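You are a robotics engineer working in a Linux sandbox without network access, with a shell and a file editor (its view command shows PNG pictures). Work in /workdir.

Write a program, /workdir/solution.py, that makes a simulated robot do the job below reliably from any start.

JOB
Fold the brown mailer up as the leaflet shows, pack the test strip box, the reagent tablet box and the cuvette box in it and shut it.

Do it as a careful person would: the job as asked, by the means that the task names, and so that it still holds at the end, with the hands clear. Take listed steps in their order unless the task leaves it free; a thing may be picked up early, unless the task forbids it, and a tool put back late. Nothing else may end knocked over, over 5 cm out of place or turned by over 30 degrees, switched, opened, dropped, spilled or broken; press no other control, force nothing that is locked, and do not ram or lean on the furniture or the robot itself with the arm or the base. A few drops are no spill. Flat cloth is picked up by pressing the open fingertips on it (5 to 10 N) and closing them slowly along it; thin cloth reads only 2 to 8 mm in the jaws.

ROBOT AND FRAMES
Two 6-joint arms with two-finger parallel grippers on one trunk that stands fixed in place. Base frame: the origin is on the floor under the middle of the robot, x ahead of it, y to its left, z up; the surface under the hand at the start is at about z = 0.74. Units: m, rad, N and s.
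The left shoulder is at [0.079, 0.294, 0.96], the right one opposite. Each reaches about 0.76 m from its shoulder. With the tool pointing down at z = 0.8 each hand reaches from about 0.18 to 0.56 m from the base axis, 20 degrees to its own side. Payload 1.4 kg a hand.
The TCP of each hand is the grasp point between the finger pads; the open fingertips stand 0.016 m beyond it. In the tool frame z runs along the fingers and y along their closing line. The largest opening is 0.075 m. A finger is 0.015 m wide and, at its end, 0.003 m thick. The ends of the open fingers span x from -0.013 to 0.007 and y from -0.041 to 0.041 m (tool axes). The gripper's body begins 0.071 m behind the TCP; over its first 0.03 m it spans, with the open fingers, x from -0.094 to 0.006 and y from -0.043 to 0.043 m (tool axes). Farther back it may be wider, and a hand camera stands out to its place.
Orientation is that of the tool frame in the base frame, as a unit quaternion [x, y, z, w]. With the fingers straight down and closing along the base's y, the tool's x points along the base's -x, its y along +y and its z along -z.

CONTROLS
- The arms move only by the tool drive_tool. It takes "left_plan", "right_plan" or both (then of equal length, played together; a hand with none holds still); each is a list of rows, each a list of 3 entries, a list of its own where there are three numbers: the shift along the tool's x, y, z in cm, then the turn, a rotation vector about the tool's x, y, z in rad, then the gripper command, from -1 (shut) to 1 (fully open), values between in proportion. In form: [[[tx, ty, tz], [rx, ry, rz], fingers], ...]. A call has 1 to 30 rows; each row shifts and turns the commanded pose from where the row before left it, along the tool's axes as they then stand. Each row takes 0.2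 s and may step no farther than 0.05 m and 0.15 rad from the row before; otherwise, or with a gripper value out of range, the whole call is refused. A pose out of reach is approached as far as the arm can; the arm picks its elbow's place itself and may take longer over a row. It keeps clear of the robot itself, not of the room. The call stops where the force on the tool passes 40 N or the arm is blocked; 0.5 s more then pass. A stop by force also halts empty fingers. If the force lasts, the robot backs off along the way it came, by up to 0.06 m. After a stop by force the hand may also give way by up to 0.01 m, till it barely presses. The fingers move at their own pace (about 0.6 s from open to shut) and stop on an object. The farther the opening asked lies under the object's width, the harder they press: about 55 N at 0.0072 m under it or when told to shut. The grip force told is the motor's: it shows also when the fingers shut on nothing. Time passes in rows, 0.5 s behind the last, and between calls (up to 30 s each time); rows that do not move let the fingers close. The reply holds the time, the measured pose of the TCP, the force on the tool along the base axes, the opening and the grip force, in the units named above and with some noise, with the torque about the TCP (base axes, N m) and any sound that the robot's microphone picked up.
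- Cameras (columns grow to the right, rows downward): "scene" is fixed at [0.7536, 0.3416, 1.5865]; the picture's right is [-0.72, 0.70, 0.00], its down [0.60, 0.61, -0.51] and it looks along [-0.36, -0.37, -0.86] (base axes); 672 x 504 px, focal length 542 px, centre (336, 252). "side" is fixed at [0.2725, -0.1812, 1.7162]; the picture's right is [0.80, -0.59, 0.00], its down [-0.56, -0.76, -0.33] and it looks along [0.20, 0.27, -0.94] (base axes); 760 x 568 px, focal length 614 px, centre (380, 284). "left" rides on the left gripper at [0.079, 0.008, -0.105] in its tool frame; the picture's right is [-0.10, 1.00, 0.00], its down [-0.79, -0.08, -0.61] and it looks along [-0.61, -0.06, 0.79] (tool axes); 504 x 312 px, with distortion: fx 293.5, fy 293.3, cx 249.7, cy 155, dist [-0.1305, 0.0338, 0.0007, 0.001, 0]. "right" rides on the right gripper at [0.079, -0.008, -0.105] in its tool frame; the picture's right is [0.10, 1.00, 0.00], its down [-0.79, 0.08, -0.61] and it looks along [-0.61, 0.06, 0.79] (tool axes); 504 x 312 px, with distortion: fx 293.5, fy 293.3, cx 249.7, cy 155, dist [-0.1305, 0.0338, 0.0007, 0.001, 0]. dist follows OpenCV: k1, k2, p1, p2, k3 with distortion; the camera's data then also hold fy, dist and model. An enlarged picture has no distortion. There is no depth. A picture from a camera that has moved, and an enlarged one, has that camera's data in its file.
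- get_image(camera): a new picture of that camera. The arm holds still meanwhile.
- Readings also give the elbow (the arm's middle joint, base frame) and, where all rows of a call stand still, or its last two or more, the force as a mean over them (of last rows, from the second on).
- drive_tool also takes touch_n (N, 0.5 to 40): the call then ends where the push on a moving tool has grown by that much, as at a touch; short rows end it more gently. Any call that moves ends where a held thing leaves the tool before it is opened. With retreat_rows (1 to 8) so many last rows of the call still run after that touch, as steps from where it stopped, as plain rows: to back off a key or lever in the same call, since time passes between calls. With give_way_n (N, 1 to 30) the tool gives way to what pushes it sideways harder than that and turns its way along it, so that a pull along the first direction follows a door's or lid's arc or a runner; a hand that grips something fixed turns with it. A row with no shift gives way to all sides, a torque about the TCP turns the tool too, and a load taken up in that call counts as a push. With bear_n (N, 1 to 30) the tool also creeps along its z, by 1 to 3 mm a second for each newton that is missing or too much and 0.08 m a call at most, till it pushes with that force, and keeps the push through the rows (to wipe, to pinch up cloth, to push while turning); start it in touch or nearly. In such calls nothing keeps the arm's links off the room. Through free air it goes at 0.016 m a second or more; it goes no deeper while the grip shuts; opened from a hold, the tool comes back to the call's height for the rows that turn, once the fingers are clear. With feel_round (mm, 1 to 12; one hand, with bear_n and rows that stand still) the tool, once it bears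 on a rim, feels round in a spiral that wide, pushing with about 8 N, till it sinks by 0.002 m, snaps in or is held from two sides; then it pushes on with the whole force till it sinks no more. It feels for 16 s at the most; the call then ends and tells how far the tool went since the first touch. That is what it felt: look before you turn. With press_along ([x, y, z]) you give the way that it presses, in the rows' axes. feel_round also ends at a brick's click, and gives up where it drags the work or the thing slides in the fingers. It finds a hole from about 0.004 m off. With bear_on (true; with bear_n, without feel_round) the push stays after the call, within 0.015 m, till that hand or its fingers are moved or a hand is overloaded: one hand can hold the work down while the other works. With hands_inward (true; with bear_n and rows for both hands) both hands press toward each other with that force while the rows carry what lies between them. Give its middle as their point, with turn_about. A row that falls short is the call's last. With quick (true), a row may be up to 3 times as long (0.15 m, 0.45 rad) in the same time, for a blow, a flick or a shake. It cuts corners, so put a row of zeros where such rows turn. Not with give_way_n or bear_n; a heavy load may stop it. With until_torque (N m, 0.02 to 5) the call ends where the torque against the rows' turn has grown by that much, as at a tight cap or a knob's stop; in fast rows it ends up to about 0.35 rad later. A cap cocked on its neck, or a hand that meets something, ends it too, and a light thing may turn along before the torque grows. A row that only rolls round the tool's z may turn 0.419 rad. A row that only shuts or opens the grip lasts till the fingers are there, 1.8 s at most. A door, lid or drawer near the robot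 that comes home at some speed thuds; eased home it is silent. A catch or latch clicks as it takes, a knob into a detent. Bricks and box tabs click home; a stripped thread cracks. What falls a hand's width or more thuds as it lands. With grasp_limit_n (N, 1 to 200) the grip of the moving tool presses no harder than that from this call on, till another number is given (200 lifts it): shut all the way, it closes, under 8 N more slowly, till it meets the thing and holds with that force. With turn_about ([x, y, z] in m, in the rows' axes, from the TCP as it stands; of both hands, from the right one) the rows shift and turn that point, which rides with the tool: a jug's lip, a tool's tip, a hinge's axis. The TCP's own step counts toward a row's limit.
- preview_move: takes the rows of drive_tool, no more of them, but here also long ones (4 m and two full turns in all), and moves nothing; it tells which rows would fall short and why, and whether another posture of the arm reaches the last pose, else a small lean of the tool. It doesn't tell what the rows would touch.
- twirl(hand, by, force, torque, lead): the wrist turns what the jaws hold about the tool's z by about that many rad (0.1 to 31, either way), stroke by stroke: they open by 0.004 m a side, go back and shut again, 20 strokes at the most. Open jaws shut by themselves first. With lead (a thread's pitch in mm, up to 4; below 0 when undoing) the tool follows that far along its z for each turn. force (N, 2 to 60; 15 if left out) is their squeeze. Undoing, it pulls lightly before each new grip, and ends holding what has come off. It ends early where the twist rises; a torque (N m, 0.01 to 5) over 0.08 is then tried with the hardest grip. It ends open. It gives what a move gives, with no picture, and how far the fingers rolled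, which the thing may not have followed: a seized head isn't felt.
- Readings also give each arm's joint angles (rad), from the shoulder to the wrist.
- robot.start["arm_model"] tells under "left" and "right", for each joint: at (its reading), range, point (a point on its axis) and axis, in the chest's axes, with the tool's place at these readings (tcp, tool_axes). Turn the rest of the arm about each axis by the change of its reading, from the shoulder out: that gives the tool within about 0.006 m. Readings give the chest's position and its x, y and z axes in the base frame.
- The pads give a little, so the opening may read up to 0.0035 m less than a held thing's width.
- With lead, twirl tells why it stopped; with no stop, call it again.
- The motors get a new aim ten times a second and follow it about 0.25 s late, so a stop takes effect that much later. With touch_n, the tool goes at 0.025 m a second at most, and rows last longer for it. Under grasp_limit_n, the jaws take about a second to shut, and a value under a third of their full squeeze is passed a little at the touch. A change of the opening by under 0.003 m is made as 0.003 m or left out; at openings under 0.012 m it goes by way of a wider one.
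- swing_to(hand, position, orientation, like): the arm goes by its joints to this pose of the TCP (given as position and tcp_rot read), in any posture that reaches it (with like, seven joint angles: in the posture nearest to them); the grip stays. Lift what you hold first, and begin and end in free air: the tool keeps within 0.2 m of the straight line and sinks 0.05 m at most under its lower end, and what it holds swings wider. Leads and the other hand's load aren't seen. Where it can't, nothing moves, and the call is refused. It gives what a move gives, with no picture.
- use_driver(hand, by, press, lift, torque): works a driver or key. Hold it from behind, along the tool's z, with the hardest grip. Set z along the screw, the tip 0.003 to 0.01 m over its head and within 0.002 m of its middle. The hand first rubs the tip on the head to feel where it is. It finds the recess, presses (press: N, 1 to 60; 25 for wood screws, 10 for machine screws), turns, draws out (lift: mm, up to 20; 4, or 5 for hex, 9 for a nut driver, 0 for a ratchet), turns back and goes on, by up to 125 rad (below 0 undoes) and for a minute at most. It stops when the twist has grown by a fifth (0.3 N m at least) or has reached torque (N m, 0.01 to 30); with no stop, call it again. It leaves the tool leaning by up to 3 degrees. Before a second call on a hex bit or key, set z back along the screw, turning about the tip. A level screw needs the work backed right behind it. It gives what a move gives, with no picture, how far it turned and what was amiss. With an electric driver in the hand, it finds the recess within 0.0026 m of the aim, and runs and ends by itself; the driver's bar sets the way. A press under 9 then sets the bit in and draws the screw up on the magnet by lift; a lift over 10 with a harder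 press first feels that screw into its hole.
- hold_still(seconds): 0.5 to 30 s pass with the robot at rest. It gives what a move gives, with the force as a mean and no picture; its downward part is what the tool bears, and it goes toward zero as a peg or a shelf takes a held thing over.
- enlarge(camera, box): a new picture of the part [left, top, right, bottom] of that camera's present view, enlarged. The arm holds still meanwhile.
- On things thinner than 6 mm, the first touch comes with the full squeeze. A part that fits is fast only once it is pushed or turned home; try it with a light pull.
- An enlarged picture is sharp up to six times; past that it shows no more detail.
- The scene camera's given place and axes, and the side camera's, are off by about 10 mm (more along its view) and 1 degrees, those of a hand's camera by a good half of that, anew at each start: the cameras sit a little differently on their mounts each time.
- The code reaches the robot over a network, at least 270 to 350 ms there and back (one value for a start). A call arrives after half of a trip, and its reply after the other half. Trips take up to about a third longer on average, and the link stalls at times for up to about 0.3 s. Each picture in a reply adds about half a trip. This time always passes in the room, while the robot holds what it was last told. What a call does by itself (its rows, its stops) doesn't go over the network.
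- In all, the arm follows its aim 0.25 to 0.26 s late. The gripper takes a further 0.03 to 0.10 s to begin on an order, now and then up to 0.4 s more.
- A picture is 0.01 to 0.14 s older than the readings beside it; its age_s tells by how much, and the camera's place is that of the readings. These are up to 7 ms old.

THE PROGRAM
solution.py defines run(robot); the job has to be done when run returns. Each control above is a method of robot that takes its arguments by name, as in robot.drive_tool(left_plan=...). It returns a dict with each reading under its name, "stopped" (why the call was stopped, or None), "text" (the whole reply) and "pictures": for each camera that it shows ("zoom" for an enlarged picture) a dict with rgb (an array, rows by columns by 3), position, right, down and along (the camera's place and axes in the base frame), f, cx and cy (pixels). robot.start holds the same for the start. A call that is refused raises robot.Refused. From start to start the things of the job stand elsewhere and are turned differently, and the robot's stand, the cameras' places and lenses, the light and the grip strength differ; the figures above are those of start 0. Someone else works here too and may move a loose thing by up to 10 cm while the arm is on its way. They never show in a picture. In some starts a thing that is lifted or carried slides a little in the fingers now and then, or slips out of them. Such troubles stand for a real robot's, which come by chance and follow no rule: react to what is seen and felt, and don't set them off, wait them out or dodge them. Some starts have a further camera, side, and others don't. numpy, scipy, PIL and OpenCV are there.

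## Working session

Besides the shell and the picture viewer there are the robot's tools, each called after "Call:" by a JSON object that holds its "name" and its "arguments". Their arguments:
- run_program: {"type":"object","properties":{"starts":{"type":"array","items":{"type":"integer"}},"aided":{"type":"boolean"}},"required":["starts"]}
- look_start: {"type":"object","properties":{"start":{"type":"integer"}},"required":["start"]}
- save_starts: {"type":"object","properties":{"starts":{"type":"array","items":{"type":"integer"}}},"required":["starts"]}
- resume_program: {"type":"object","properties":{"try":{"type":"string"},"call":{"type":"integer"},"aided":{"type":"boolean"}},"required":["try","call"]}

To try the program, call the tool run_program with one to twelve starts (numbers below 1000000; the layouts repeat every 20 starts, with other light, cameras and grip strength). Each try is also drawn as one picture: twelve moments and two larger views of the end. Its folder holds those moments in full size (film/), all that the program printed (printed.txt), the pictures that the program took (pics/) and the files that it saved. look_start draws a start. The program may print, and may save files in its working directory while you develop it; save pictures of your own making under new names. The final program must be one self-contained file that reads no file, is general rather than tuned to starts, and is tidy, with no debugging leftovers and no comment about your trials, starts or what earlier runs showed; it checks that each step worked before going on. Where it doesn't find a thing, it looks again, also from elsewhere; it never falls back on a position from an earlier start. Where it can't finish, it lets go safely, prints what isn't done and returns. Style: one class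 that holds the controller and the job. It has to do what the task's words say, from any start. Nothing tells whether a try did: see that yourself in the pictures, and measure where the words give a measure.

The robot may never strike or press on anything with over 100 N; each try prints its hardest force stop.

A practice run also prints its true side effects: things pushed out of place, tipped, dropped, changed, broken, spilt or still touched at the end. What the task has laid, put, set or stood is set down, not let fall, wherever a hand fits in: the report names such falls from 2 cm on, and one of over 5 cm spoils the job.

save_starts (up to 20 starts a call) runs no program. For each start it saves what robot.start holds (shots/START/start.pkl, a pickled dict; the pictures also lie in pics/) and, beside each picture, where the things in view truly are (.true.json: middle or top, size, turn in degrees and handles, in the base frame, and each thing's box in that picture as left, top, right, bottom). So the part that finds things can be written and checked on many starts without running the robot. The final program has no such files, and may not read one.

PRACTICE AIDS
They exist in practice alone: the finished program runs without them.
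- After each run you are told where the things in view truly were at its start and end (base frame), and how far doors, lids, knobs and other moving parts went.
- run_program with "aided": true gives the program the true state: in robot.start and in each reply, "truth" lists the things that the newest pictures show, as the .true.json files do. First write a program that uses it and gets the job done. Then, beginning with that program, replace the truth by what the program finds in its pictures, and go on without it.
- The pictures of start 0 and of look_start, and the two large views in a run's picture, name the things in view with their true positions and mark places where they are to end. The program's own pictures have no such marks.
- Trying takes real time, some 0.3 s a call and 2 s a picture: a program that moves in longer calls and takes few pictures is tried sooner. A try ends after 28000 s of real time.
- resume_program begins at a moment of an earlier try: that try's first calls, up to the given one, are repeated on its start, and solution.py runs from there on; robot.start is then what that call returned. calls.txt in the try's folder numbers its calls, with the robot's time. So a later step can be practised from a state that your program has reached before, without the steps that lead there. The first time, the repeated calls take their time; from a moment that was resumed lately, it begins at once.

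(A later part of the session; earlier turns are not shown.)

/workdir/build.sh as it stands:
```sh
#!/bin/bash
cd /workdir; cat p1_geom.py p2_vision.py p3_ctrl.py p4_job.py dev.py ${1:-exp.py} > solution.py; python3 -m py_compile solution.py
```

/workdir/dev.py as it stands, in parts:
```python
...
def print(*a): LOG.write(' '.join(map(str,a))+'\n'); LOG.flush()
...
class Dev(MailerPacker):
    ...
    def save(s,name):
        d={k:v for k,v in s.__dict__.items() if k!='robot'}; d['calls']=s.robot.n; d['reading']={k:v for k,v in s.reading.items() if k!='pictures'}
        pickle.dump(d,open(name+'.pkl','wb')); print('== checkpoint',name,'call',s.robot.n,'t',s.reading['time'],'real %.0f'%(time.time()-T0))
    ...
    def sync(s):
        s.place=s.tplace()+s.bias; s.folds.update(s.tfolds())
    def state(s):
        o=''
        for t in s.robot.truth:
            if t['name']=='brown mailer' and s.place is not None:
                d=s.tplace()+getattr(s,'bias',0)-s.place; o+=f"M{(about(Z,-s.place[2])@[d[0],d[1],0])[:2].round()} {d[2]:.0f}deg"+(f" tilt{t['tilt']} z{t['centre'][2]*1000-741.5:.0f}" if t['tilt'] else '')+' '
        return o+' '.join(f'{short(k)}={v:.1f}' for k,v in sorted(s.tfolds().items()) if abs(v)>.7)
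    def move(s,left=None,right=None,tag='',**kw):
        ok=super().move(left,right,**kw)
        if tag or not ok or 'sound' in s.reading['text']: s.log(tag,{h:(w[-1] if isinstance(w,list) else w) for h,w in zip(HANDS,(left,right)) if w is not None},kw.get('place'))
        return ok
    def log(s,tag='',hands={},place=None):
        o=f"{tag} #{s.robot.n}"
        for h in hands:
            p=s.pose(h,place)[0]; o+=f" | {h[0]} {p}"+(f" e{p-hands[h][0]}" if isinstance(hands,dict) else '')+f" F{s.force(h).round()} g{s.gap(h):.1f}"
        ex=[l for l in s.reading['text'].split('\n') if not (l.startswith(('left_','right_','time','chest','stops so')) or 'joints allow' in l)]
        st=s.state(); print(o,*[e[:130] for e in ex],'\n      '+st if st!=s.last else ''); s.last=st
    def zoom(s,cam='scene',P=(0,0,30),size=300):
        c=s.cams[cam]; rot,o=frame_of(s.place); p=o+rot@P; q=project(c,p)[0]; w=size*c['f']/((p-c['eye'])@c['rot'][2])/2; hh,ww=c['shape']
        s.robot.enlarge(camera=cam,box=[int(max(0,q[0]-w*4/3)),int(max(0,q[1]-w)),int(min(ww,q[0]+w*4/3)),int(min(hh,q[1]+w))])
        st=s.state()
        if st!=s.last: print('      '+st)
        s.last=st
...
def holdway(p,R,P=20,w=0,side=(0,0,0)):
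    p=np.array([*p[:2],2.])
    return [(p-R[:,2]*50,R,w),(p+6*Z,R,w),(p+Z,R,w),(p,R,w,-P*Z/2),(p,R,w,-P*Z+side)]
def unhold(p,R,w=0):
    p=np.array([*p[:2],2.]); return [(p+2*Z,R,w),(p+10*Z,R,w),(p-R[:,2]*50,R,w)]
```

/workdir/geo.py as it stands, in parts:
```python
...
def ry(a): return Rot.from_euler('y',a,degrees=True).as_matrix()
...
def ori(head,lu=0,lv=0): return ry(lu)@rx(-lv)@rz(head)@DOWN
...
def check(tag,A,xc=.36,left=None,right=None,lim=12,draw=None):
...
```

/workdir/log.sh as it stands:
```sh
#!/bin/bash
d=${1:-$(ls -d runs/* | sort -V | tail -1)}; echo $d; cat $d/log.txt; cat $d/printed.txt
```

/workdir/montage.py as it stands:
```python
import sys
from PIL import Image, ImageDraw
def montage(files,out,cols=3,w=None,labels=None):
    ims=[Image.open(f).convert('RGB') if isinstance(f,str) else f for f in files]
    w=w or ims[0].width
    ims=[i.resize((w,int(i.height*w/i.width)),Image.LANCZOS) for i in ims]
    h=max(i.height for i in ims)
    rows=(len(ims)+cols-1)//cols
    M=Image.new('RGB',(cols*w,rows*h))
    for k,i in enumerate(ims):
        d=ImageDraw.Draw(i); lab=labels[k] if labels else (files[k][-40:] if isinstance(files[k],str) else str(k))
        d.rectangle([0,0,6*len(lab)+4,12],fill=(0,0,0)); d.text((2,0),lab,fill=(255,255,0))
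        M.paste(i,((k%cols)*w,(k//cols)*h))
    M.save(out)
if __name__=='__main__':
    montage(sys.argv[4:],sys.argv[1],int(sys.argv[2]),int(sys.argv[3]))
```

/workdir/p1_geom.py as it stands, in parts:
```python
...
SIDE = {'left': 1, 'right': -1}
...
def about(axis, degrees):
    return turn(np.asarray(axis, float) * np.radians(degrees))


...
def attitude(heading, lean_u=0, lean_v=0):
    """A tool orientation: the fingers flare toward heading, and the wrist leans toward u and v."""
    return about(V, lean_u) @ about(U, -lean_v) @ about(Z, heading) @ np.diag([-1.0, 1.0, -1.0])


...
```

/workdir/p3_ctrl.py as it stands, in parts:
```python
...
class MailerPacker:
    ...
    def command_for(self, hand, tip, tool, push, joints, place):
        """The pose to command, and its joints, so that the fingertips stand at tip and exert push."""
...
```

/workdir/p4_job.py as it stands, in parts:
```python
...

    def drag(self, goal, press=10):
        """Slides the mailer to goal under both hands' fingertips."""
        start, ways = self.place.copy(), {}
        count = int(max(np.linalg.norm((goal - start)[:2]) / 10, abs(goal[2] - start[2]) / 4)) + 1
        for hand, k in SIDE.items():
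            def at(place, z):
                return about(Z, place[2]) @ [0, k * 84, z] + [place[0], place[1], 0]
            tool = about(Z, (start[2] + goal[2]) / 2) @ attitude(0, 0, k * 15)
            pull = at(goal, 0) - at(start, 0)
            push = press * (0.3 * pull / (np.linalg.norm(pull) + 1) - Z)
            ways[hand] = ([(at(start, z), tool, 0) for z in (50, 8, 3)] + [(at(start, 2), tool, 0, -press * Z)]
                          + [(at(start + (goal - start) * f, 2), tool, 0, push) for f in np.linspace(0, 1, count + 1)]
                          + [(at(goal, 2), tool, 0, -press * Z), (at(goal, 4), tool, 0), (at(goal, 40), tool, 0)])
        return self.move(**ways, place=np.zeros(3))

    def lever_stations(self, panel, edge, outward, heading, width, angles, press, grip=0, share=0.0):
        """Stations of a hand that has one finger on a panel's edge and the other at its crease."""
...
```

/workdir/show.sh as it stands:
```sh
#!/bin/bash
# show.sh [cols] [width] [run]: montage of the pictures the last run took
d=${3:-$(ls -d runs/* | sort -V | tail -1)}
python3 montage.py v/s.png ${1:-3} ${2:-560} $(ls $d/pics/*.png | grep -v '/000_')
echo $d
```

```bash
cd /workdir; ./log.sh; ./show.sh 3 500
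```

```text
runs/033_start16
hold #49 | l [187.3 152.4  32.5] e[0.2 0.3 0.9] F[-3. -2.  0.] g30.3 | r [ -9.6 -32.2  -0.4] e[-4.6 -2.2 -2.4] F[-4. -5. 24.] g0.0 
      M[-0.  1.] -1deg back=13.2 lbe=1.2
under #50 | l [187.5 116.7  33. ] e[ 0.5 -0.4  1.4] F[-4. -1.  0.] g30.3 
      M[0. 0.] 0deg back=13.2 lbe=1.2
up #51 | l [ 11.1 116.2 133.5] e[-0.5 -0.9  0.7] F[ 4.  1. -2.] g30.3 
      M[0. 0.] 1deg back=98.2 lbe=1.2 lw=20.6 lid=6.7
      M[0. 0.] 1deg back=98.4 lbe=1.2 lw=20.6 lid=6.5
off #54 | l [133.3 178.4 114.7] e[ 0.1  1.2 -0.5] F[-6. -2.  0.] g30.3 
      M[0. 0.] 1deg back=51.0 lbe=1.2 lw=8.3 lid=1.0
unhold #55 | l [112.2 196.3 200.7] e[ -7.8  -3.7 -29.3] F[-4. -1. -2.] g0.0 | r [ -4.9 -30.4   4.1] e[ 14.9  24.6 -38.6] F[-1. -3.  4.] g0.0 left hand out of reach, approached as far as the arm can: row 6 (row 6: joint 4 at its end (1 is at the shoulder); short by 0.006  
      M[0. 0.] 1deg back=51.0 lw=8.3 lid=1.0
== checkpoint back2 call 55 t 98.8 real 49
over #56 | l [140.4  50.3 173.7] e[-71.   40.3 -35.6] F[ 7. -4.  1.] g0.0 | r [  -3.3 -173.8   78. ] e[-3.3 -3.8 -2. ] F[-3.  1.  0.] g0.0 
      M[-1. -0.] 0deg back=50.7 lbe=1.2 lw=8.3 lid=0.9
hold #57 | l [146.7  21.9 121. ] e[-67.6  41.9 -23.3] F[-3.  3.  0.] g0.0 | r [  -5.8 -156.3   -1. ] e[-5.8 -6.3 -3. ] F[ 3. -2. 21.] g0.0 
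      M[-1. -0.] 0deg back=50.7 lbe=1.2 lw=8.3 lid=0.9 rt=1.0
85 #58 | l [ 71.5 -18.9 193.4] e[-4.5  1.1 -1.9] F[ 2. -3.  0.] g0.0 
      M[-1. -0.] 0deg back=50.6 lw=8.3 lid=0.9 rt=1.0
100 #59 | l [ 18.8 -19.1 193.2] e[-6.3  0.9 -1.2] F[ 6. -6.  2.] g0.0 
110 #60 | l [-15.2 -18.4 184.4] e[-7.2  1.6 -2. ] F[ 4. -6.  1.] g0.0 
125 #61 | l [-36.9 -17.8 125.5] e[-9.   2.2 -1.7] F[ 3. -4.  0.] g0.0 
      M[-1. -0.] 0deg back=50.6 lid=0.9 rt=1.0
138 #62 | l [-37.  -16.8  81.2] e[-8.9  3.2 -0.9] F[-0.  0.  2.] g0.0 
143 #63 | l [-36.6 -17.6  67.4] e[-9.8  2.4 -1.3] F[ 1. -1.  2.] g0.0 
      M[-1. -0.] 0deg back=50.6 lid=0.9 rt=1.1
147 #64 | l [-37.2 -17.8  58.6] e[-10.    2.2  -1.5] F[-0. -0.  1.] g0.0 
150 #65 | l [-39.1 -16.8  54.5] e[-9.   3.2 -1.3] F[ 1. -0.  1.] g0.0 
off #68 | l [ 80.7   3.5 222.3] e[-30.1  23.5 -22.7] F[ 7. -6.  3.] g0.0 
      M[-1. -0.] 0deg back=50.6 lw=8.3 lid=0.9 rt=1.1
unhold #69 | r [  -4.7 -179.    43.2] e[-4.7 -4.  -2.1] F[-0. -0. -1.] g0.0 
== checkpoint back3 call 69 t 128.8 real 98
runs/033_start16
```

```bash
cd /workdir; cat > t.py <<'E'
from geo import *
def stick(a,r,R,v=-20): return (np.array([54,v,1.5])+ry(-a)@[r,0,-5],R,0)
for xc in (.33,):
  for hd,lu,lv,v in ((-90,-30,0,-20),(-90,-40,0,-20),(-90,-20,35,-20),(-90,-30,35,-20),(-150,-30,0,-20)):
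    R=ori(hd,lu,lv)
    top=stick(51,220,R)[0]
    for tag,a,t in (('over',51,(top+[5,0,15],R,0)),('hook',51,(top+[8,0,0]+R[:,2]*20,R,0)),('85',85,(stick(85,220,R)[0]+R[:,2]*20,R,0))):
        check(f'{hd} {lu} {lv} {tag}',{'B':a},xc,t)
for lu in (0,-10,-20):
  for a,r in ((100,195),(110,195),(125,150),(138,115),(146,100)): check(f'{lu} {a}',{'B':a},.33,stick(a,r,ori(-90,lu,20)))
E
python3 t.py
```

```text
-90 -30 0 over | l elbow24
-90 -30 0 hook | l elbow29 flap=2
-90 -30 0 85 | l flap=-1
-90 -40 0 over | l flap=12
-90 -40 0 hook | l flap=-0
-90 -40 0 85 | l flap=-1
-90 -20 35 over | l flap=11
-90 -20 35 hook | l flap=2
-90 -20 35 85 | l flap=-1
-90 -30 35 over | l flap=11
-90 -30 35 hook | l flap=-0
-90 -30 35 85 | l flap=-1
-150 -30 0 over | l J6m=8 flap=9
-150 -30 0 hook | l J6m=7 flap=-1
-150 -30 0 85 | l flap=-1
0 100      | l flap=0
0 110      | l flap=-0
0 125      | l lid=-0 flap=8
0 138      | l lid=-0
0 146      | l lid=0
-10 100    | l flap=-1
-10 110    | l flap=0
-10 125    | l lid=-0 flap=6
-10 138    | l lid=-0
-10 146    | l lid=-0
-20 100    | l flap=-1
-20 110    | l flap=-1
-20 125    | l lid=0 flap=-1
-20 138    | l lid=-0 flap=3B
-20 146    | l lid=-0
```

```bash
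cd /workdir
python3 - <<'E'
s=open('dev.py').read()
s=s.replace("    def log(s,","""    def command_for(s,hand,tip,tool,push,joints,place):
        r=super().command_for(hand,tip,tool,push,joints,place); q=r[1]; rg=s.arms[hand]['range']; m=np.degrees(np.minimum(q-rg[:,0],rg[:,1]-q))
        if m.min()<5 or q[2]<.45: print('   LIMIT',hand,tip,np.degrees(q).round())
        return r
    def log(s,""")
open('dev.py','w').write(s)
E
cat > exp.py <<'E'
def run(robot):
    c=Dev(robot,'033_start16/back2.pkl'); c.sync()
    HR=attitude(0,0,-30); HP=(0,-150)
    def stick(a,r,lu,lv,over=0,f=0,v=-20,off=0):
        R=attitude(-90,lu,lv)
        rot=about(-V,a); return (np.array([54,v,1.5])+rot@[r,0,-1.5]+over*R[:,2]+(4+off)*R[:,1]*np.sign(R[0,1]),R,0,f*rot[:,2])
    a0=c.folds['back']
    c.move(([110,100,230],attitude(-90,-30,35),0),unhold((-5,-30),attitude(90,-20,-30))[-1])
    c.move(stick(a0,220,-30,35,-20,off=12),([0,-170,80],HR,0),tag='over')
    c.move([stick(a0,220,-30,35,25,off=12)],holdway(HP,HR),tag='hold')
    c.move([stick(a,220,-30,35,25,1) for a in (a0+3,70,85)],step=20,tag='85')
    for a,r,lu,lv,ov in ((100,220,-15,25,25),(112,195,0,20,0),(125,150,0,20,0),(138,115,0,20,0),(143,105,0,20,0),(147,100,0,20,0),(150,100,0,20,0)):
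        c.move([stick(a,r,lu,lv,ov,300/r)],step=15,tag=str(a))
    c.robot.hold_still(seconds=6); c.zoom('side',(0,0,50),400)
    c.move([stick(*s) for s in ((138,115,0,20),(125,150,0,20),(110,195,0,20),(95,220,-20,30,20),(80,220,-30,35,15),(80,220,-30,35,-25))],step=25,tag='off')
    c.move(None,unhold(HP,HR),tag='unhold'); c.save('back3'); c.robot.hold_still(seconds=10); c.zoom('side',(0,0,50),400)
E
./build.sh
```

```text
(no output)
```

Call:
{"name": "resume_program", "arguments": {"try": "033_start16", "call": 55, "aided": true}}

```text
start 16: the program ran to its end; ended at 144 s after 17 calls; force stops 0; side effects: none; picture: runs/034_start16/film.png
truly, at the start (base frame, m): brown mailer middle [0.356, 0.009, 0.741], turned -85.0 degrees; test strip box middle [0.516, 0.378, 0.748], turned 173.0 degrees; brown mailer inside top [0.36, 0.01, 0.743], turned -85.0 degrees; reagent tablet box middle [0.301, 0.296, 0.749], turned -110.0 degrees; cuvette box middle [0.278, -0.244, 0.748], turned -64.0 degrees; brown mailer right outer wall middle [0.367, -0.119, 0.741], turned to -0.0 degrees (shut 90.0, open 0.0); brown mailer right front ear middle [0.284, -0.117, 0.741], turned to -0.0 degrees (shut 90.0, open 0.0); brown mailer right wall top middle [0.371, -0.153, 0.741], turned to 0.0 degrees (shut 90.0, open 0.0); brown mailer left inner wall middle [0.338, 0.204, 0.741], turned to 0.0 degrees (shut 90.0, open 0.0); brown mailer right inner wall middle [0.374, -0.186, 0.741], turned to 0.0 degrees (shut 90.0, open 0.0); brown mailer front wall middle [0.272, 0.002, 0.741], turned to 0.0 degrees (shut 90.0, open 0.0); brown mailer right back ear middle [0.449, -0.102, 0.741], turned to 0.0 degrees (shut 90.0, open 0.0); brown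 mailer left wall top middle [0.341, 0.171, 0.741], turned to 0.0 degrees (shut 90.0, open 0.0); brown mailer back wall middle [0.44, 0.017, 0.741], turned to -0.0 degrees (shut 90.0, open 0.0); brown mailer left outer wall middle [0.344, 0.138, 0.741], turned to -0.0 degrees (shut 90.0, open 0.0); brown mailer left back ear middle [0.428, 0.135, 0.741], turned to 0.0 degrees (shut 90.0, open 0.0)
truly, at the end (base frame, m): brown mailer middle [0.347, 0.002, 0.742], turned -97.0 degrees; test strip box middle [0.516, 0.378, 0.748], turned 173.0 degrees; brown mailer inside top [0.351, 0.002, 0.743], turned -97.0 degrees; reagent tablet box middle [0.301, 0.296, 0.749], turned -110.0 degrees; cuvette box middle [0.25, -0.258, 0.748], turned -47.0 degrees; brown mailer right inner wall middle [0.321, -0.192, 0.742], turned to 0.0 degrees (shut 90.0, open 0.0); brown mailer right wall top middle [0.326, -0.159, 0.742], turned to 1.1 degrees (shut 90.0, open 0.0); brown mailer tuck flap middle [0.399, -0.005, 0.934], turned to 1.0 degrees (shut 90.0, open 0.0); brown mailer right outer wall middle [0.33, -0.126, 0.741], turned to -0.0 degrees (shut 90.0, open 0.0); brown mailer right back ear middle [0.388, -0.123, 0.77], turned to -0.8 degrees (shut 90.0, open 0.0); brown mailer right lid wing middle [0.389, -0.114, 0.855], turned to 0.4 degrees (shut 90.0, open 0.0); brown mailer right front ear middle [0.249, -0.105, 0.742], turned to 0.1 degrees (shut 90.0, open 0.0); brown mailer lid middle [0.404, -0.005, 0.855], turned to 9.3 degrees (shut 90.0, open 0.0); brown mailer left lid wing middle [0.415, 0.103, 0.855], turned to 8.1 degrees (shut 90.0, open 0.0); brown mailer back wall middle [0.403, -0.005, 0.772], turned to 83.9 degrees (shut 90.0, open 0.0); brown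 mailer front wall middle [0.263, 0.013, 0.742], turned to 0.1 degrees (shut 90.0, open 0.0)
truly, parts that move: brown mailer right outer wall turns from 90 (shut) to 0 (open) degrees: -0 at the start, -0.1 to 0.4 on the way, -0 at the end; brown mailer right front ear turns from 90 (shut) to 0 (open) degrees: -0 at the start, -0 to 0.2 on the way, 0.1 at the end; brown mailer right wall top turns from 90 (shut) to 0 (open) degrees: 0 at the start, 0 to 1.1 on the way, 1.1 at the end; brown mailer left inner wall turns from 90 (shut) to 0 (open) degrees: 0 at the start, 0 to 0.1 on the way, 0.1 at the end; brown mailer right inner wall turns from 90 (shut) to 0 (open) degrees: 0 at the start, 0 to 0.1 on the way, 0 at the end; brown mailer front wall turns from 90 (shut) to 0 (open) degrees: 0 at the start, 0 to 0.1 on the way, 0.1 at the end; brown mailer right back ear turns from 90 (shut) to 0 (open) degrees: 0 at the start, -11.7 to 0 on the way, -0.8 at the end; brown mailer left wall top turns from 90 (shut) to 0 (open) degrees: 0 at the start, 0 to 0.6 on the way, 0.6 at the end
```

```bash
cd /workdir; ./log.sh; ./show.sh 3 500
```

```text
runs/034_start16
over #57 | l [198.5  -8.3 193.6] e[-0.8  0.2 -0.1] F[-4.  2. -2.] g0.0 | r [  -3.4 -173.    77.8] e[-3.4 -3.  -2.2] F[-2. -1. -1.] g0.0 
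      M[0. 0.] 0deg back=50.9 lw=8.3 lid=1.0
hold #58 | l [215.3 -34.  161.6] e[-2.5  0.3 -0.2] F[-2.  1.  0.] g0.0 | r [  -5.8 -156.    -0.9] e[-5.8 -6.  -2.9] F[ 2. -1. 21.] g0.0 
      M[0. 0.] 0deg back=50.8 lw=8.3 lid=1.0 rt=1.1
85 #59 | l [ 90.1 -33.6 207.1] e[1.8 0.8 2.3] F[ 6. -2.  2.] g0.0 
      M[0. 0.] 0deg back=81.2 lw=8.3 lid=4.0 rt=1.1
100 #60 | l [ 24.4 -30.5 197.8] e[-2.6  0.1  0.3] F[-3.  3. -1.] g0.0 
      M[0. 0.] 0deg back=95.5 flap=2.0 lw=8.3 lid=6.5 rt=1.1
112 #61 | l [-16.6 -19.2 183.3] e[-2.9  0.8  0.4] F[-3.  2. -2.] g0.0 
      M[0. 0.] 0deg back=106.8 flap=2.3 lw=8.3 lid=7.1 rt=1.1
125 #62 | l [-34.  -17.9 126. ] e[-7.2  2.1  0.8] F[ 0. -0.  3.] g0.0 
      M[0. 0.] 0deg back=122.0 flap=1.4 lw=8.2 lid=7.3 rt=1.1
138 #63 | l [-34.7 -17.   80.4] e[-8.2  3.   0.8] F[ 0. -1.  3.] g0.0 
      M[0. 0.] 0deg back=135.5 flap=1.2 lw=8.2 lid=8.0 rbe=-1.2 rt=1.1
143 #64 | l [-34.  -16.6  67.2] e[-9.   3.4  1.3] F[1. 0. 6.] g0.0 
      M[0. 0.] 0deg back=138.3 flap=1.1 lw=8.2 lid=13.4 rbe=-3.9 rt=1.1
147 #65 | l [-34.  -16.8  58.5] e[-8.9  3.2  1.3] F[-0.  1.  7.] g0.0 
      M[0. 0.] 0deg back=140.1 flap=1.1 lw=8.2 lid=18.3 rbe=-6.9 rt=1.1
150 #66 | l [-36.  -17.   54.5] e[-8.1  3.   1.7] F[-1.  0.  6.] g0.0 
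      M[0. 0.] 0deg back=141.3 flap=1.1 lw=8.2 lid=21.2 rbe=-9.7 rt=1.1
      M[0. 0.] 0deg back=141.7 flap=1.1 lw=8.2 lid=21.0 rbe=-11.7 rt=1.1
off #69 | l [ 87.   -5.  237.4] e[ 0.1  0.7 -0.2] F[ 1. -2. -1.] g0.0 
      M[0. 0.] 0deg back=83.9 flap=1.0 lw=8.1 lid=9.3 rbe=-0.8 rt=1.1
unhold #70 | r [  -5.  -178.1   43.8] e[-5.  -3.1 -1.5] F[ 0.  1. -2.] g0.0 
== checkpoint back3 call 70 t 132.3 real 112
runs/034_start16
```

```bash
cd /workdir
cat > t.py <<'E'
from geo import *
A={'B':84,'lid':9,'lw':8}
for xc in (.40,):
  check('drag',A,xc,([-10,140,3],ori(60,0,15),0),([-10,-140,3],ori(-60,0,-15),0))
  check('drag',A,.31,([-10,140,3],ori(60,0,15),0),([-10,-140,3],ori(-60,0,-15),0))
  for hd,lv in ((90,0),(90,10),(-90,0)):
    for a in (0,20,40):
      R=ry(a+3)@ori(hd,0,lv); p=np.array([-54,103,1.5])+ry(a)@[-30,0,0]
      check(f'ab{hd} {lv} {a}',{**A,'F':a},xc,(p,R,56))
  for a,lu in ((16,-20),(50,-15),(90,-10),(120,0),(146,0)):
      R=ori(90,lu,-45); p=np.array([-54,-35,1.5])+ry(a)@[-60,0,-5]+R[:,2]*20 if a<90 else np.array([-54,-35,1.5])+ry(a)@[-48,0,-5]
      check(f'st{a}',{**A,'F':a},xc,([15,35,3],ori(-90,-10,45),0),(p,R,0))
E
python3 t.py
```

```text
drag       | l lo=-1 lt=7 li=9 | r ro=-1 rt=7 ri=9 | hh=inf
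drag       | l lo=-1 lt=7 li=9 | r ro=-1 rt=7 ri=9 | hh=inf
ab90 0 0   | l J6m=-2 base=-1 F=2 lfe=-0 lo=-1
ab90 0 20  | l J6m=5 base=-1 F=2 lfe=-0 lo=-1 lw=-1A
ab90 0 40  | l J4m=3 J6m=12 base=-1 F=2 lfe=-0 lo=-1 lw=-1A
ab90 10 0  | l J6m=3 base=-1 F=2 lfe=-1 lo=-1
ab90 10 20 | l J6m=8 base=-1 F=2 lfe=-1 lo=-1 lw=7A
ab90 10 40 | l J4m=10 base=-1 F=2 lid=6B lfe=-1 lo=-1 lw=1A
ab-90 0 0  | l base=-1 F=0 lfe=-0 lo=-1
ab-90 0 20 | l base=-1 F=0 lid=-1A flap=-0A lfe=-0 lo=-1
ab-90 0 40 | l J4m=-4 base=-1 F=0 lid=-1B flap=-1A lfe=-0 lo=-1 lw=-0A
st16       | l table=11 base=-1 li=8B lw=9B | r table=4 F=-1 | hh=inf
st50       | l table=11 base=-1 li=8B lw=9B | r F=-1 | hh=inf
st90       | l table=11 base=-1 li=8B lw=9B | r F=-0 | hh=52
st120      | l table=11 base=-1 F=4B lfe=1B li=8B lw=9B | r F=-1 | hh=37
st146      | l table=11 base=-1 F=-1 lfe=11 li=8B lw=9B | r F=-1 | hh=30
```

```bash
cd /workdir; cat > t.py <<'E'
from geo import *
A={'B':51,'lw':8}
def stick(a,r,lu,lv,over=0,v=-20,off=0):
    R=ori(-90,lu,lv); return (np.array([54,v,1.5])+ry(-a)@[r,0,-1.5]+over*R[:,2]+(4+off)*R[:,1]*np.sign(R[0,1]),R,0)
for xc in (.37,.40):
  for lu,lv,v in ((-30,35,-20),(-35,35,0),(-40,35,0),(-30,50,0),(-35,45,20)):
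    for ov in (-20,25): check(f'{xc} {lu} {lv} {ov}',A,xc,stick(51,220,lu,lv,ov,v,12))
for xc in (.34,.37,.40):
    for a in (0,40):
      R=ry(a+3)@ori(-90,0,0); p=np.array([-54,103,1.5])+ry(a)@[-30,0,0]
      check(f'ab{xc} {a}',{**A,'F':a},xc,(p,R,56))
for a,lu in ((16,-15),(50,-10),(90,-10),(120,0),(146,0)):
      R=ori(90,lu,-35); p=np.array([-54,-40,1.5])+ry(a)@[-60,0,-5]+R[:,2]*15 if a<90 else np.array([-54,-40,1.5])+ry(a)@[-48,0,-5]
      check(f'st{a}',{**A,'F':a},.37,([30,40,3],ori(-90,10,35),0),(p,R,0))
E
python3 t.py
```

```text
0.37 -30 35 -20 | l
0.37 -30 35 25 | l flap=8
0.37 -35 35 -20 | l
0.37 -35 35 25 | l flap=8
0.37 -40 35 -20 | l
0.37 -40 35 25 | l flap=8
0.37 -30 50 -20 | l
0.37 -30 50 25 | l flap=7
0.37 -35 45 -20 | l
0.37 -35 45 25 | l flap=7
0.4 -30 35 -20 | l
0.4 -30 35 25 | l flap=8
0.4 -35 35 -20 | l
0.4 -35 35 25 | l flap=8
0.4 -40 35 -20 | l
0.4 -40 35 25 | l flap=8
0.4 -30 50 -20 | l
0.4 -30 50 25 | l flap=7
0.4 -35 45 -20 | l
0.4 -35 45 25 | l flap=7
ab0.34 0   | l base=-1 F=0 lfe=-0 lo=-1
ab0.34 40  | l J4m=10 base=-1 F=0 lfe=-0 lo=-1
ab0.37 0   | l base=-1 F=0 lfe=-0 lo=-1
ab0.37 40  | l J4m=4 base=-1 F=0 lfe=-0 lo=-1
ab0.4 0    | l base=-1 F=0 lfe=-0 lo=-1
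ab0.4 40   | l J4m=-4 base=-1 F=0 lfe=-0 lo=-1
st16       | l base=-1 | r F=-1 | hh=inf
st50       | l base=-1 | r F=-1 | hh=inf
st90       | l base=-1 | r F=-0 | hh=inf
st120      | l base=-1 | r F=-1 | hh=29
st146      | l base=-1 | r F=-1 | hh=12
```

```bash
cd /workdir; python3 - <<'E'
s=open('p4_job.py').read()
s=s.replace("[0, k * 84, z]","[-10, k * 135, z]").replace("attitude(0, 0, k * 15)","attitude(k * 60, 0, k * 10)").replace("def drag(self, goal, press=10)","def drag(self, goal, press=12)")
open('p4_job.py','w').write(s)
E
cat >> dev.py <<'E'
def prise(c,h,panel,edge,outward,heading,top,N=26,width=56):
    edge=np.array(edge,float); kw=dict(panel=panel,outward=outward,heading=heading); o=outward[:2]*2; mv=lambda w,**k:c.move(**{h:w},**k)
    s=c.lever_stations(edge=edge+o,width=width+7,angles=[0],press=0,grip=width+7,**kw)[0]
    mv([(s[0]+[0,0,40],)+s[1:],(s[0]+[0,0,8],)+s[1:]],grasp_limit_n=200)
    mv([(s[0]+[0,0,1.5],)+s[1:]]+c.lever_stations(edge=edge+o,width=width+7,angles=[0],press=32,grip=width+7,share=.2,**kw),step=5,tag='press')
    mv(c.lever_stations(edge=edge,width=width+1,angles=[0]*6,press=32,share=.1,**kw),grasp_limit_n=N,tag='squeeze')
    mv(c.lever_stations(edge=edge,width=width,angles=np.linspace(5,top,7),press=32,**kw),spin=4,tag='rolled')
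    c.robot.hold_still(seconds=2)
    mv(c.lever_stations(edge=edge,width=width,angles=[top*.55],press=15,**kw),spin=5)
    s=c.lever_stations(edge=edge+o,width=width+7,angles=[top*.55],press=0,grip=width+7,**kw)[0]
    mv([s]*2+[(s[0]-40*s[1][:,2],)+s[1:]],grasp_limit_n=200,tag='off')
E
cat > exp.py <<'E'
def run(robot):
    c=Dev(robot,'033_start16/back2.pkl'); c.sync()
    c.move(([60,180,150],attitude(0,0,15),0),[unhold((-5,-30),attitude(90,-20,-30))[-1],([-10,-140,100],attitude(0,0,-15),0)])
    c.drag(np.array([364,0,1.])); c.log('drag'); c.sync(); print(c.place)
    HR=attitude(-90,10,35); HP=(30,48)
    c.move(([-70,120,80],attitude(-30),63),([-30,-150,90],attitude(45,0,-20),0))
    prise(c,'left','front',(-112.5,103),-U,-90,38)
    c.save('front1'); c.sync()
    def stick(a,lu,f=0,off=0):
        R=attitude(90,lu,-35); rot=about(V,a); r=np.interp(a,[80,100],[60,48])
        p=np.array([-54,-48,1.5])+rot@[-r,0,-1.5]+R[:,2]*np.interp(a,[16,40,80,100],[12,18,18,0])-(4+off)*U
        return (p,R,0,f*(about(V,max(a,65))@Z))
    a0=c.folds['front']; s=stick(a0,-12,off=8)
    c.move(holdway(HP,HR)[0],(s[0]+30*Z,)+s[1:])
    c.move(holdway(HP,HR,22,side=(-3,0,0)),[s],tag='hold')
    for a,lu in ((a0+5,-12),(30,-12),(45,-10),(60,-10),(90,-10),(120,0),(140,0),(146,0),(150,0)):
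        c.move(None,[stick(a,lu,7)],step=8,tag=str(a))
    c.robot.hold_still(seconds=6); c.zoom('side',(0,0,50),400)
    s=stick(75,-10,off=5)
    c.move(None,[stick(a,lu) for a,lu in ((130,0),(110,-5),(90,-10))]+[s,(s[0]-60*s[1][:,2],)+s[1:]],step=15,tag='off')
    c.move(unhold(HP,HR),tag='unhold'); c.save('front2')
E
./build.sh
```

```text
(no output)
```

Call:
{"name": "resume_program", "arguments": {"try": "033_start16", "call": 55, "aided": true}}

```text
start 16: the program ran to its end; ended at 156 s after 25 calls; force stops 0; side effects: none; picture: runs/035_start16/film.png
truly, at the start (base frame, m): brown mailer middle [0.356, 0.009, 0.741], turned -85.0 degrees; test strip box middle [0.516, 0.378, 0.748], turned 173.0 degrees; brown mailer inside top [0.36, 0.01, 0.743], turned -85.0 degrees; reagent tablet box middle [0.301, 0.296, 0.749], turned -110.0 degrees; cuvette box middle [0.278, -0.244, 0.748], turned -64.0 degrees; brown mailer right outer wall middle [0.367, -0.119, 0.741], turned to -0.0 degrees (shut 90.0, open 0.0); brown mailer right front ear middle [0.284, -0.117, 0.741], turned to -0.0 degrees (shut 90.0, open 0.0); brown mailer right wall top middle [0.371, -0.153, 0.741], turned to 0.0 degrees (shut 90.0, open 0.0); brown mailer left inner wall middle [0.338, 0.204, 0.741], turned to 0.0 degrees (shut 90.0, open 0.0); brown mailer right inner wall middle [0.374, -0.186, 0.741], turned to 0.0 degrees (shut 90.0, open 0.0); brown mailer front wall middle [0.272, 0.002, 0.741], turned to 0.0 degrees (shut 90.0, open 0.0); brown mailer right back ear middle [0.449, -0.102, 0.741], turned to 0.0 degrees (shut 90.0, open 0.0); brown mailer left wall top middle [0.341, 0.171, 0.741], turned to 0.0 degrees (shut 90.0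, open 0.0); brown mailer back wall middle [0.44, 0.017, 0.741], turned to -0.0 degrees (shut 90.0, open 0.0); brown mailer left outer wall middle [0.344, 0.138, 0.741], turned to -0.0 degrees (shut 90.0, open 0.0); brown mailer left back ear middle [0.428, 0.135, 0.741], turned to 0.0 degrees (shut 90.0, open 0.0)
truly, at the end (base frame, m): brown mailer middle [0.462, 0.0, 0.742], turned -81.0 degrees; test strip box middle [0.516, 0.378, 0.748], turned 173.0 degrees; brown mailer inside top [0.466, 0.001, 0.743], turned -81.0 degrees; reagent tablet box middle [0.301, 0.296, 0.749], turned -110.0 degrees; cuvette box middle [0.25, -0.258, 0.748], turned -47.0 degrees; brown mailer left front ear middle [0.362, 0.105, 0.748], turned to -0.8 degrees (shut 90.0, open 0.0); brown mailer left outer wall middle [0.442, 0.128, 0.742], turned to 0.4 degrees (shut 90.0, open 0.0); brown mailer left wall top middle [0.437, 0.161, 0.742], turned to 0.5 degrees (shut 90.0, open 0.0); brown mailer front wall middle [0.38, -0.013, 0.749], turned to 13.5 degrees (shut 90.0, open 0.0); brown mailer left back ear middle [0.517, 0.129, 0.763], turned to 1.1 degrees (shut 90.0, open 0.0); brown mailer left inner wall middle [0.432, 0.194, 0.743], turned to 0.1 degrees (shut 90.0, open 0.0); brown mailer back wall middle [0.536, 0.012, 0.764], turned to 46.1 degrees (shut 90.0, open 0.0); brown mailer left lid wing middle [0.574, 0.128, 0.826], turned to 8.2 degrees (shut 90.0, open 0.0); brown mailer right front ear middle [0.399, -0.13, 0.748], turned to 0.2 degrees (shut 90.0, open 0.0); brown mailer lid middle [0.593, 0.02, 0.823], turned to 0.1 degrees (shut 90.0, open 0.0); brown mailer right outer wall middle [0.482, -0.127, 0.741], turned to -0.0 degrees (shut 90.0, open 0.0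)
truly, parts that move: brown mailer right outer wall turns from 90 (shut) to 0 (open) degrees: -0 at the start, -0 to 0.3 on the way, -0 at the end; brown mailer right front ear turns from 90 (shut) to 0 (open) degrees: -0 at the start, -0 to 0.2 on the way, 0.2 at the end; brown mailer right wall top turns from 90 (shut) to 0 (open) degrees: 0 at the start, 0 to 0.7 on the way, 0.7 at the end; brown mailer left inner wall turns from 90 (shut) to 0 (open) degrees: 0 at the start, 0 to 0.1 on the way, 0.1 at the end; brown mailer right inner wall turns from 90 (shut) to 0 (open) degrees: 0 at the start, 0 to 0 on the way, 0 at the end; brown mailer front wall turns from 90 (shut) to 0 (open) degrees: 0 at the start, 0 to 37.1 on the way, 13.5 at the end; brown mailer right back ear turns from 90 (shut) to 0 (open) degrees: 0 at the start, 0 to 0 on the way, 0 at the end; brown mailer left wall top turns from 90 (shut) to 0 (open) degrees: 0 at the start, 0 to 0.6 on the way, 0.5 at the end
```

```bash
cd /workdir; ./log.sh; ./show.sh 3 500
```

```text
runs/035_start16
drag #57 
      M[11.  0.] 2deg lbe=1.2
[349.5   1.4  -4.9]
press #60 | l [-90.9 103.3  -1.9] e[-7.9  0.3 -2.2] F[ 0. -0. 22.] g63.3 
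      M[0. 0.] 0deg lbe=1.2
squeeze #61 | l [-90.7 104.8  -3. ] e[-6.6  1.8 -3.3] F[ 1. -1. 22.] g53.4 
      M[0. 0.] 0deg lbe=1.1
rolled #62 | l [-78.4 103.3  15.4] e[-0.3  0.3 -3.7] F[-4.  1. 22.] g52.5 
      M[-1. -1.] 0deg front=37.0 lbe=1.1 lfe=-3.4
off #65 | l [-71.  104.5  48.7] e[-2.4  1.5 -0. ] F[ 0. -1. -2.] g63.0 
      M[ 9. -0.] -1deg front=12.9 lbe=1.1 lfe=-0.8
== checkpoint front1 call 65 t 127.2 real 33
hold #67 | l [36.  78.8 42.6] e[ 6.  30.8 40.6] F[-3.  0.  1.] g0.0 | r [-127.   -44.1   15. ] e[-4.3 -3.  11.2] F[-0. -1.  3.] g0.0 right hand out of reach, approached as far as the arm can: row 1 (row 1: the arm would meet the robot's body; short by 0.013 m and 
      M[0. 0.] 0deg back=46.4 front=12.9 lbe=1.1 lfe=-0.8 lw=8.2
17.9 #68 | r [-91.7 -33.3  19.8] e[21.8  7.5 11.2] F[-1. -1. -3.] g0.0 
      M[25.  8.] 0deg tilt2 z2 back=46.4 front=13.2 lbe=1.1 lfe=-0.8 lw=8.2
30 #69 | r [-86.1 -32.   28.3] e[22.   7.1 10.5] F[-0.  0. -2.] g0.0 
      M[29.  7.] 0deg tilt5 z4 back=46.3 front=13.3 lbe=1.1 lfe=-0.8 lw=8.2
45 #70 | r [-75.6 -29.7  38.7] e[23.3  7.9 10.3] F[-2. -0. -2.] g0.0 
      M[38.  9.] 0deg tilt8 z8 back=46.3 front=13.3 lbe=1.1 lfe=-0.8 lw=8.2
60 #71 | r [-63.5 -29.7  48.2] e[23.2  7.9 10. ] F[-0.  2. -3.] g0.0 
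      M[47. 11.] 1deg tilt12 z12 back=46.1 front=13.4 lbe=1.1 lfe=-0.8 lw=8.2
90 #72 | r [-35.1 -39.2  57.1] e[23.1  3.6  8.8] F[-0. -0.  2.] g0.0 
      M[67.  9.] 7deg tilt18 z16 back=45.9 front=13.4 lbe=1.1 lfe=-0.8 lw=8.2
120 #73 | r [-13.9 -49.   45.9] e[21.4 -1.   2.1] F[-3. -3.  1.] g0.0 
      M[86. 10.] 12deg tilt14 z14 back=45.7 front=13.4 lbe=1.1 lfe=-0.8 lw=8.2
140 #74 | r [ -8.5 -52.7  33.2] e[13.7 -4.7 -0.3] F[-3. -1.  0.] g0.0 
      M[93. 10.] 14deg tilt9 z8 back=45.7 front=13.4 lbe=1.1 lfe=-0.8 lw=8.2
146 #75 | r [ -8.3 -54.4  27.4] e[10.8 -6.4 -2.2] F[-1.  0.  1.] g0.0 
      M[93. 10.] 14deg tilt7 z6 back=45.7 front=13.5 lbe=1.1 lfe=-0.8 lw=8.2
150 #76 | r [ -7.2 -55.3  23.9] e[10.  -7.3 -2.9] F[ 1.  1. -0.] g0.0 
      M[94. 10.] 15deg tilt6 z6 back=45.7 front=13.5 lbe=1.1 lfe=-0.8 lw=8.2
      M[95. 10.] 15deg tilt6 z6 back=45.7 front=13.5 lbe=1.1 lfe=-0.8 lw=8.2
off #79 | r [-85.  -72.7  92.3] e[ 1.  -0.6 -0.7] F[ 2.  4. -1.] g0.0 
      M[94. 10.] 15deg back=46.1 front=13.5 lbe=1.1 lfe=-0.8 lw=8.2
unhold #80 | l [35.8 76.5 41.7] e[-1.3 -0.2 -0.7] F[ 2. -1. -2.] g0.0 
== checkpoint front2 call 80 t 155.8 real 66
runs/035_start16
```

```bash
cd /workdir
cat >> dev.py <<'E'
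def shove(c,goal,u=53):
    ways={}
    for h,k in SIDE.items():
        at=lambda pl,uu,z: about(Z,pl[2])@[uu,k*65,z]+[pl[0],pl[1],0]
        R=attitude(-k*90,-10,k*35)
        ways[h]=[(at(c.place,25,70),R,0),(at(c.place,25,11),R,0),(at(c.place,u-4,11),R,0)]+[(at(c.place+(goal-c.place)*f,u,11),R,0) for f in (.2,.4,.6,.8,1,1)]+[(at(goal,u-15,15),R,0),(at(goal,u-25,70),R,0)]
    c.move(**ways,place=np.zeros(3),step=25); c.sync(); print('shoved',c.place,c.state())
E
sed -i 's/top\*\.55/top*.36/g' dev.py
cat > exp.py <<'E'
def run(robot):
    c=Dev(robot,'035_start16/front1.pkl'); c.sync()
    c.move(([-40,110,90],attitude(-90,0,25),0),([-30,-110,90],attitude(90,0,-25),0))
    shove(c,np.array([392,0,0.]))
    HR=attitude(-90,10,35); HP=(30,48)
    def stick(a,lu,f=0,off=0):
        R=attitude(90,lu,-35); rot=about(V,a); r=np.interp(a,[80,100],[60,48])
        p=np.array([-54,-48,1.5])+rot@[-r,0,-1.5]+R[:,2]*np.interp(a,[13,40,80,100],[10,18,18,0])-(4+off)*U
        return (p,R,0,f*(about(V,max(a,50))@Z))
    a0=c.folds['front']; s=stick(a0,-20,off=8)
    c.move(holdway(HP,HR)[0],(s[0]+50*Z,)+s[1:])
    if not c.move(holdway(HP,HR,24,side=(-3,0,0)),[s],tag='hold'): return
    c.move(None,[stick(a0,-20,3)],step=8,tag='touch')
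    for a,lu in ((a0+5,-20),(30,-20),(45,-15),(60,-10),(90,-10),(120,0),(140,0),(146,0),(150,0)):
        c.move(None,[stick(a,lu,7)],step=8,tag=str(a))
    c.robot.hold_still(seconds=6); c.zoom('side',(0,0,50),400)
    s=stick(75,-10,off=5)
    c.move(None,[stick(a,lu) for a,lu in ((130,0),(110,-5),(90,-10))]+[s,(s[0]-60*s[1][:,2],)+s[1:]],step=15,tag='off')
    c.move(unhold(HP,HR),tag='unhold'); c.save('front2')
E
./build.sh
```

```text
(no output)
```

Call:
{"name": "resume_program", "arguments": {"try": "035_start16", "call": 65, "aided": true}}

```text
start 16: the program ran to its end; ended at 164 s after 18 calls; force stops 0; side effects: none; picture: runs/036_start16/film.png
truly, at the start (base frame, m): brown mailer middle [0.356, 0.009, 0.741], turned -85.0 degrees; test strip box middle [0.516, 0.378, 0.748], turned 173.0 degrees; brown mailer inside top [0.36, 0.01, 0.743], turned -85.0 degrees; reagent tablet box middle [0.301, 0.296, 0.749], turned -110.0 degrees; cuvette box middle [0.278, -0.244, 0.748], turned -64.0 degrees; brown mailer right outer wall middle [0.367, -0.119, 0.741], turned to -0.0 degrees (shut 90.0, open 0.0); brown mailer right front ear middle [0.284, -0.117, 0.741], turned to -0.0 degrees (shut 90.0, open 0.0); brown mailer right wall top middle [0.371, -0.153, 0.741], turned to 0.0 degrees (shut 90.0, open 0.0); brown mailer left inner wall middle [0.338, 0.204, 0.741], turned to 0.0 degrees (shut 90.0, open 0.0); brown mailer right inner wall middle [0.374, -0.186, 0.741], turned to 0.0 degrees (shut 90.0, open 0.0); brown mailer front wall middle [0.272, 0.002, 0.741], turned to 0.0 degrees (shut 90.0, open 0.0); brown mailer right back ear middle [0.449, -0.102, 0.741], turned to 0.0 degrees (shut 90.0, open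 0.0); brown mailer left wall top middle [0.341, 0.171, 0.741], turned to 0.0 degrees (shut 90.0, open 0.0); brown mailer back wall middle [0.44, 0.017, 0.741], turned to -0.0 degrees (shut 90.0, open 0.0); brown mailer left outer wall middle [0.344, 0.138, 0.741], turned to -0.0 degrees (shut 90.0, open 0.0); brown mailer left back ear middle [0.428, 0.135, 0.741], turned to 0.0 degrees (shut 90.0, open 0.0)
truly, at the end (base frame, m): brown mailer middle [0.431, -0.011, 0.741], turned -69.0 degrees; test strip box middle [0.516, 0.378, 0.748], turned 173.0 degrees; brown mailer inside top [0.435, -0.009, 0.743], turned -69.0 degrees; reagent tablet box middle [0.301, 0.296, 0.749], turned -110.0 degrees; cuvette box middle [0.25, -0.258, 0.748], turned -47.0 degrees; brown mailer left back ear middle [0.456, 0.126, 0.763], turned to 1.1 degrees (shut 90.0, open 0.0); brown mailer left outer wall middle [0.384, 0.109, 0.742], turned to 0.1 degrees (shut 90.0, open 0.0); brown mailer back wall middle [0.501, 0.017, 0.764], turned to 47.6 degrees (shut 90.0, open 0.0); brown mailer left lid wing middle [0.511, 0.138, 0.828], turned to 8.2 degrees (shut 90.0, open 0.0); brown mailer left wall top middle [0.372, 0.141, 0.742], turned to 0.5 degrees (shut 90.0, open 0.0); brown mailer front wall middle [0.355, -0.041, 0.753], turned to 22.1 degrees (shut 90.0, open 0.0); brown mailer left inner wall middle [0.36, 0.172, 0.742], turned to 0.0 degrees (shut 90.0, open 0.0); brown mailer left front ear middle [0.313, 0.07, 0.752], turned to -0.8 degrees (shut 90.0, open 0.0); brown mailer lid middle [0.553, 0.037, 0.825], turned to -0.3 degrees (shut 90.0, open 0.0); brown mailer right front ear middle [0.4, -0.151, 0.752], turned to 0.2 degrees (shut 90.0, open 0.0); brown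 mailer tuck flap middle [0.603, 0.057, 0.883], turned to -0.1 degrees (shut 90.0, open 0.0)
truly, parts that move: brown mailer right outer wall turns from 90 (shut) to 0 (open) degrees: -0 at the start, -0 to 0.9 on the way, 0.9 at the end; brown mailer right front ear turns from 90 (shut) to 0 (open) degrees: -0 at the start, -0 to 0.2 on the way, 0.2 at the end; brown mailer right wall top turns from 90 (shut) to 0 (open) degrees: 0 at the start, 0 to 0.7 on the way, 0.7 at the end; brown mailer left inner wall turns from 90 (shut) to 0 (open) degrees: 0 at the start, 0 to 0.1 on the way, 0 at the end; brown mailer right inner wall turns from 90 (shut) to 0 (open) degrees: 0 at the start, 0 to 0 on the way, 0 at the end; brown mailer front wall turns from 90 (shut) to 0 (open) degrees: 0 at the start, 0 to 48.5 on the way, 22.1 at the end; brown mailer right back ear turns from 90 (shut) to 0 (open) degrees: 0 at the start, 0 to 0 on the way, 0 at the end; brown mailer left wall top turns from 90 (shut) to 0 (open) degrees: 0 at the start, 0 to 0.6 on the way, 0.5 at the end
```

```bash
cd /workdir; ./log.sh; ./show.sh 3 500
```

```text
runs/036_start16
shoved [387.5  -6.6   1.1] M[0. 0.] 0deg back=46.4 lbe=1.1 lw=8.2
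hold #69 | l [22.9 53.2 -0.4] e[-7.1  5.2 -2.4] F[ 2. -2. 22.] g0.0 | r [-126.2  -45.4    3.7] e[-4.2 -3.1 -2. ] F[1. 0. 1.] g0.0 
      M[0. 0.] 0deg back=46.4 front=12.9 lbe=1.1 lfe=-0.8 lw=8.2
touch #70 | r [-115.4  -43.7    5.1] e[-1.4 -1.5 -0.7] F[-5. -1.  1.] g0.0 
      M[0. 0.] 0deg back=46.4 front=11.3 lbe=1.1 lfe=-0.8 lw=8.2
17.9 #71 | r [-112.4  -44.4    8.4] e[-0.1 -3.  -1.3] F[-8. -3. -1.] g0.0 
      M[0. 0.] 0deg back=46.4 front=14.0 lbe=1.1 lfe=-0.8 lw=8.2
30 #72 | r [-110.2  -44.6   14.7] e[-3.7 -5.3 -3.9] F[-7. -2. -3.] g0.0 
      M[0. 0.] 0deg back=46.4 front=19.9 lbe=1.1 lfe=-0.8 lw=8.2
45 #73 | r [-106.1  -45.3   22.2] e[-8.4 -7.6 -6.4] F[-8. -3. -2.] g0.0 
      M[ 1. -0.] 1deg back=46.4 front=27.7 lbe=1.1 lfe=-0.8 lw=8.2
60 #74 | r [-95.4 -48.2  31.8] e[ -8.7 -10.5  -6.3] F[-10.  -5.   1.] g0.0 
      M[ 4. -0.] 3deg back=46.7 front=38.4 lbe=1.1 lfe=-0.8 lw=8.2
90 #75 | r [-75.1 -56.9  38.9] e[-16.8 -14.1  -9.4] F[-14.  -7.   7.] g0.0 
      M[13. -2.] 7deg back=47.3 front=48.5 lbe=1.1 lfe=-0.8 lw=8.2
120 #76 | r [-64.7 -64.6  35.2] e[-29.4 -16.6  -8.6] F[-10.  -3.   5.] g0.0 
      M[23. -2.] 12deg back=47.4 front=45.1 lbe=1.1 lfe=-0.8 lw=8.2
140 #77 | r [-58.7 -71.5  21.5] e[-36.5 -23.5 -12. ] F[-14.  -7.   7.] g0.0 
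      M[34. -3.] 18deg back=47.6 front=28.6 lbe=1.1 lfe=-0.8 lw=8.2 ro=0.9
146 #78 | r [-58.1 -73.3  16.3] e[-39.1 -25.3 -13.3] F[-11.  -4.   3.] g0.0 
      M[36. -3.] 20deg back=47.7 front=23.0 lbe=1.1 lfe=-0.8 lw=8.2 ro=0.9
150 #79 | r [-58.5 -74.3  12.9] e[-41.3 -26.3 -13.9] F[-8. -4.  6.] g0.0 
      M[36. -3.] 20deg back=47.7 front=19.8 lbe=1.1 lfe=-0.8 lw=8.2 ro=0.9
      M[37. -3.] 20deg back=47.7 front=19.5 lbe=1.1 lfe=-0.8 lw=8.2 ro=0.9
off #82 | r [-89.4 -74.8  89.1] e[-3.5 -2.7 -3.8] F[ 2.  2. -1.] g0.0 
      M[37. -3.] 20deg back=47.7 front=22.1 lbe=1.1 lfe=-0.8 lw=8.2
unhold #83 | l [37.1 76.9 41.2] e[-0.   0.2 -1.1] F[ 5.  0. -2.] g0.0 
      M[35. -5.] 20deg back=47.6 front=22.1 lbe=1.1 lfe=-0.8 lw=8.2
== checkpoint front2 call 83 t 163.7 real 104
runs/036_start16
```

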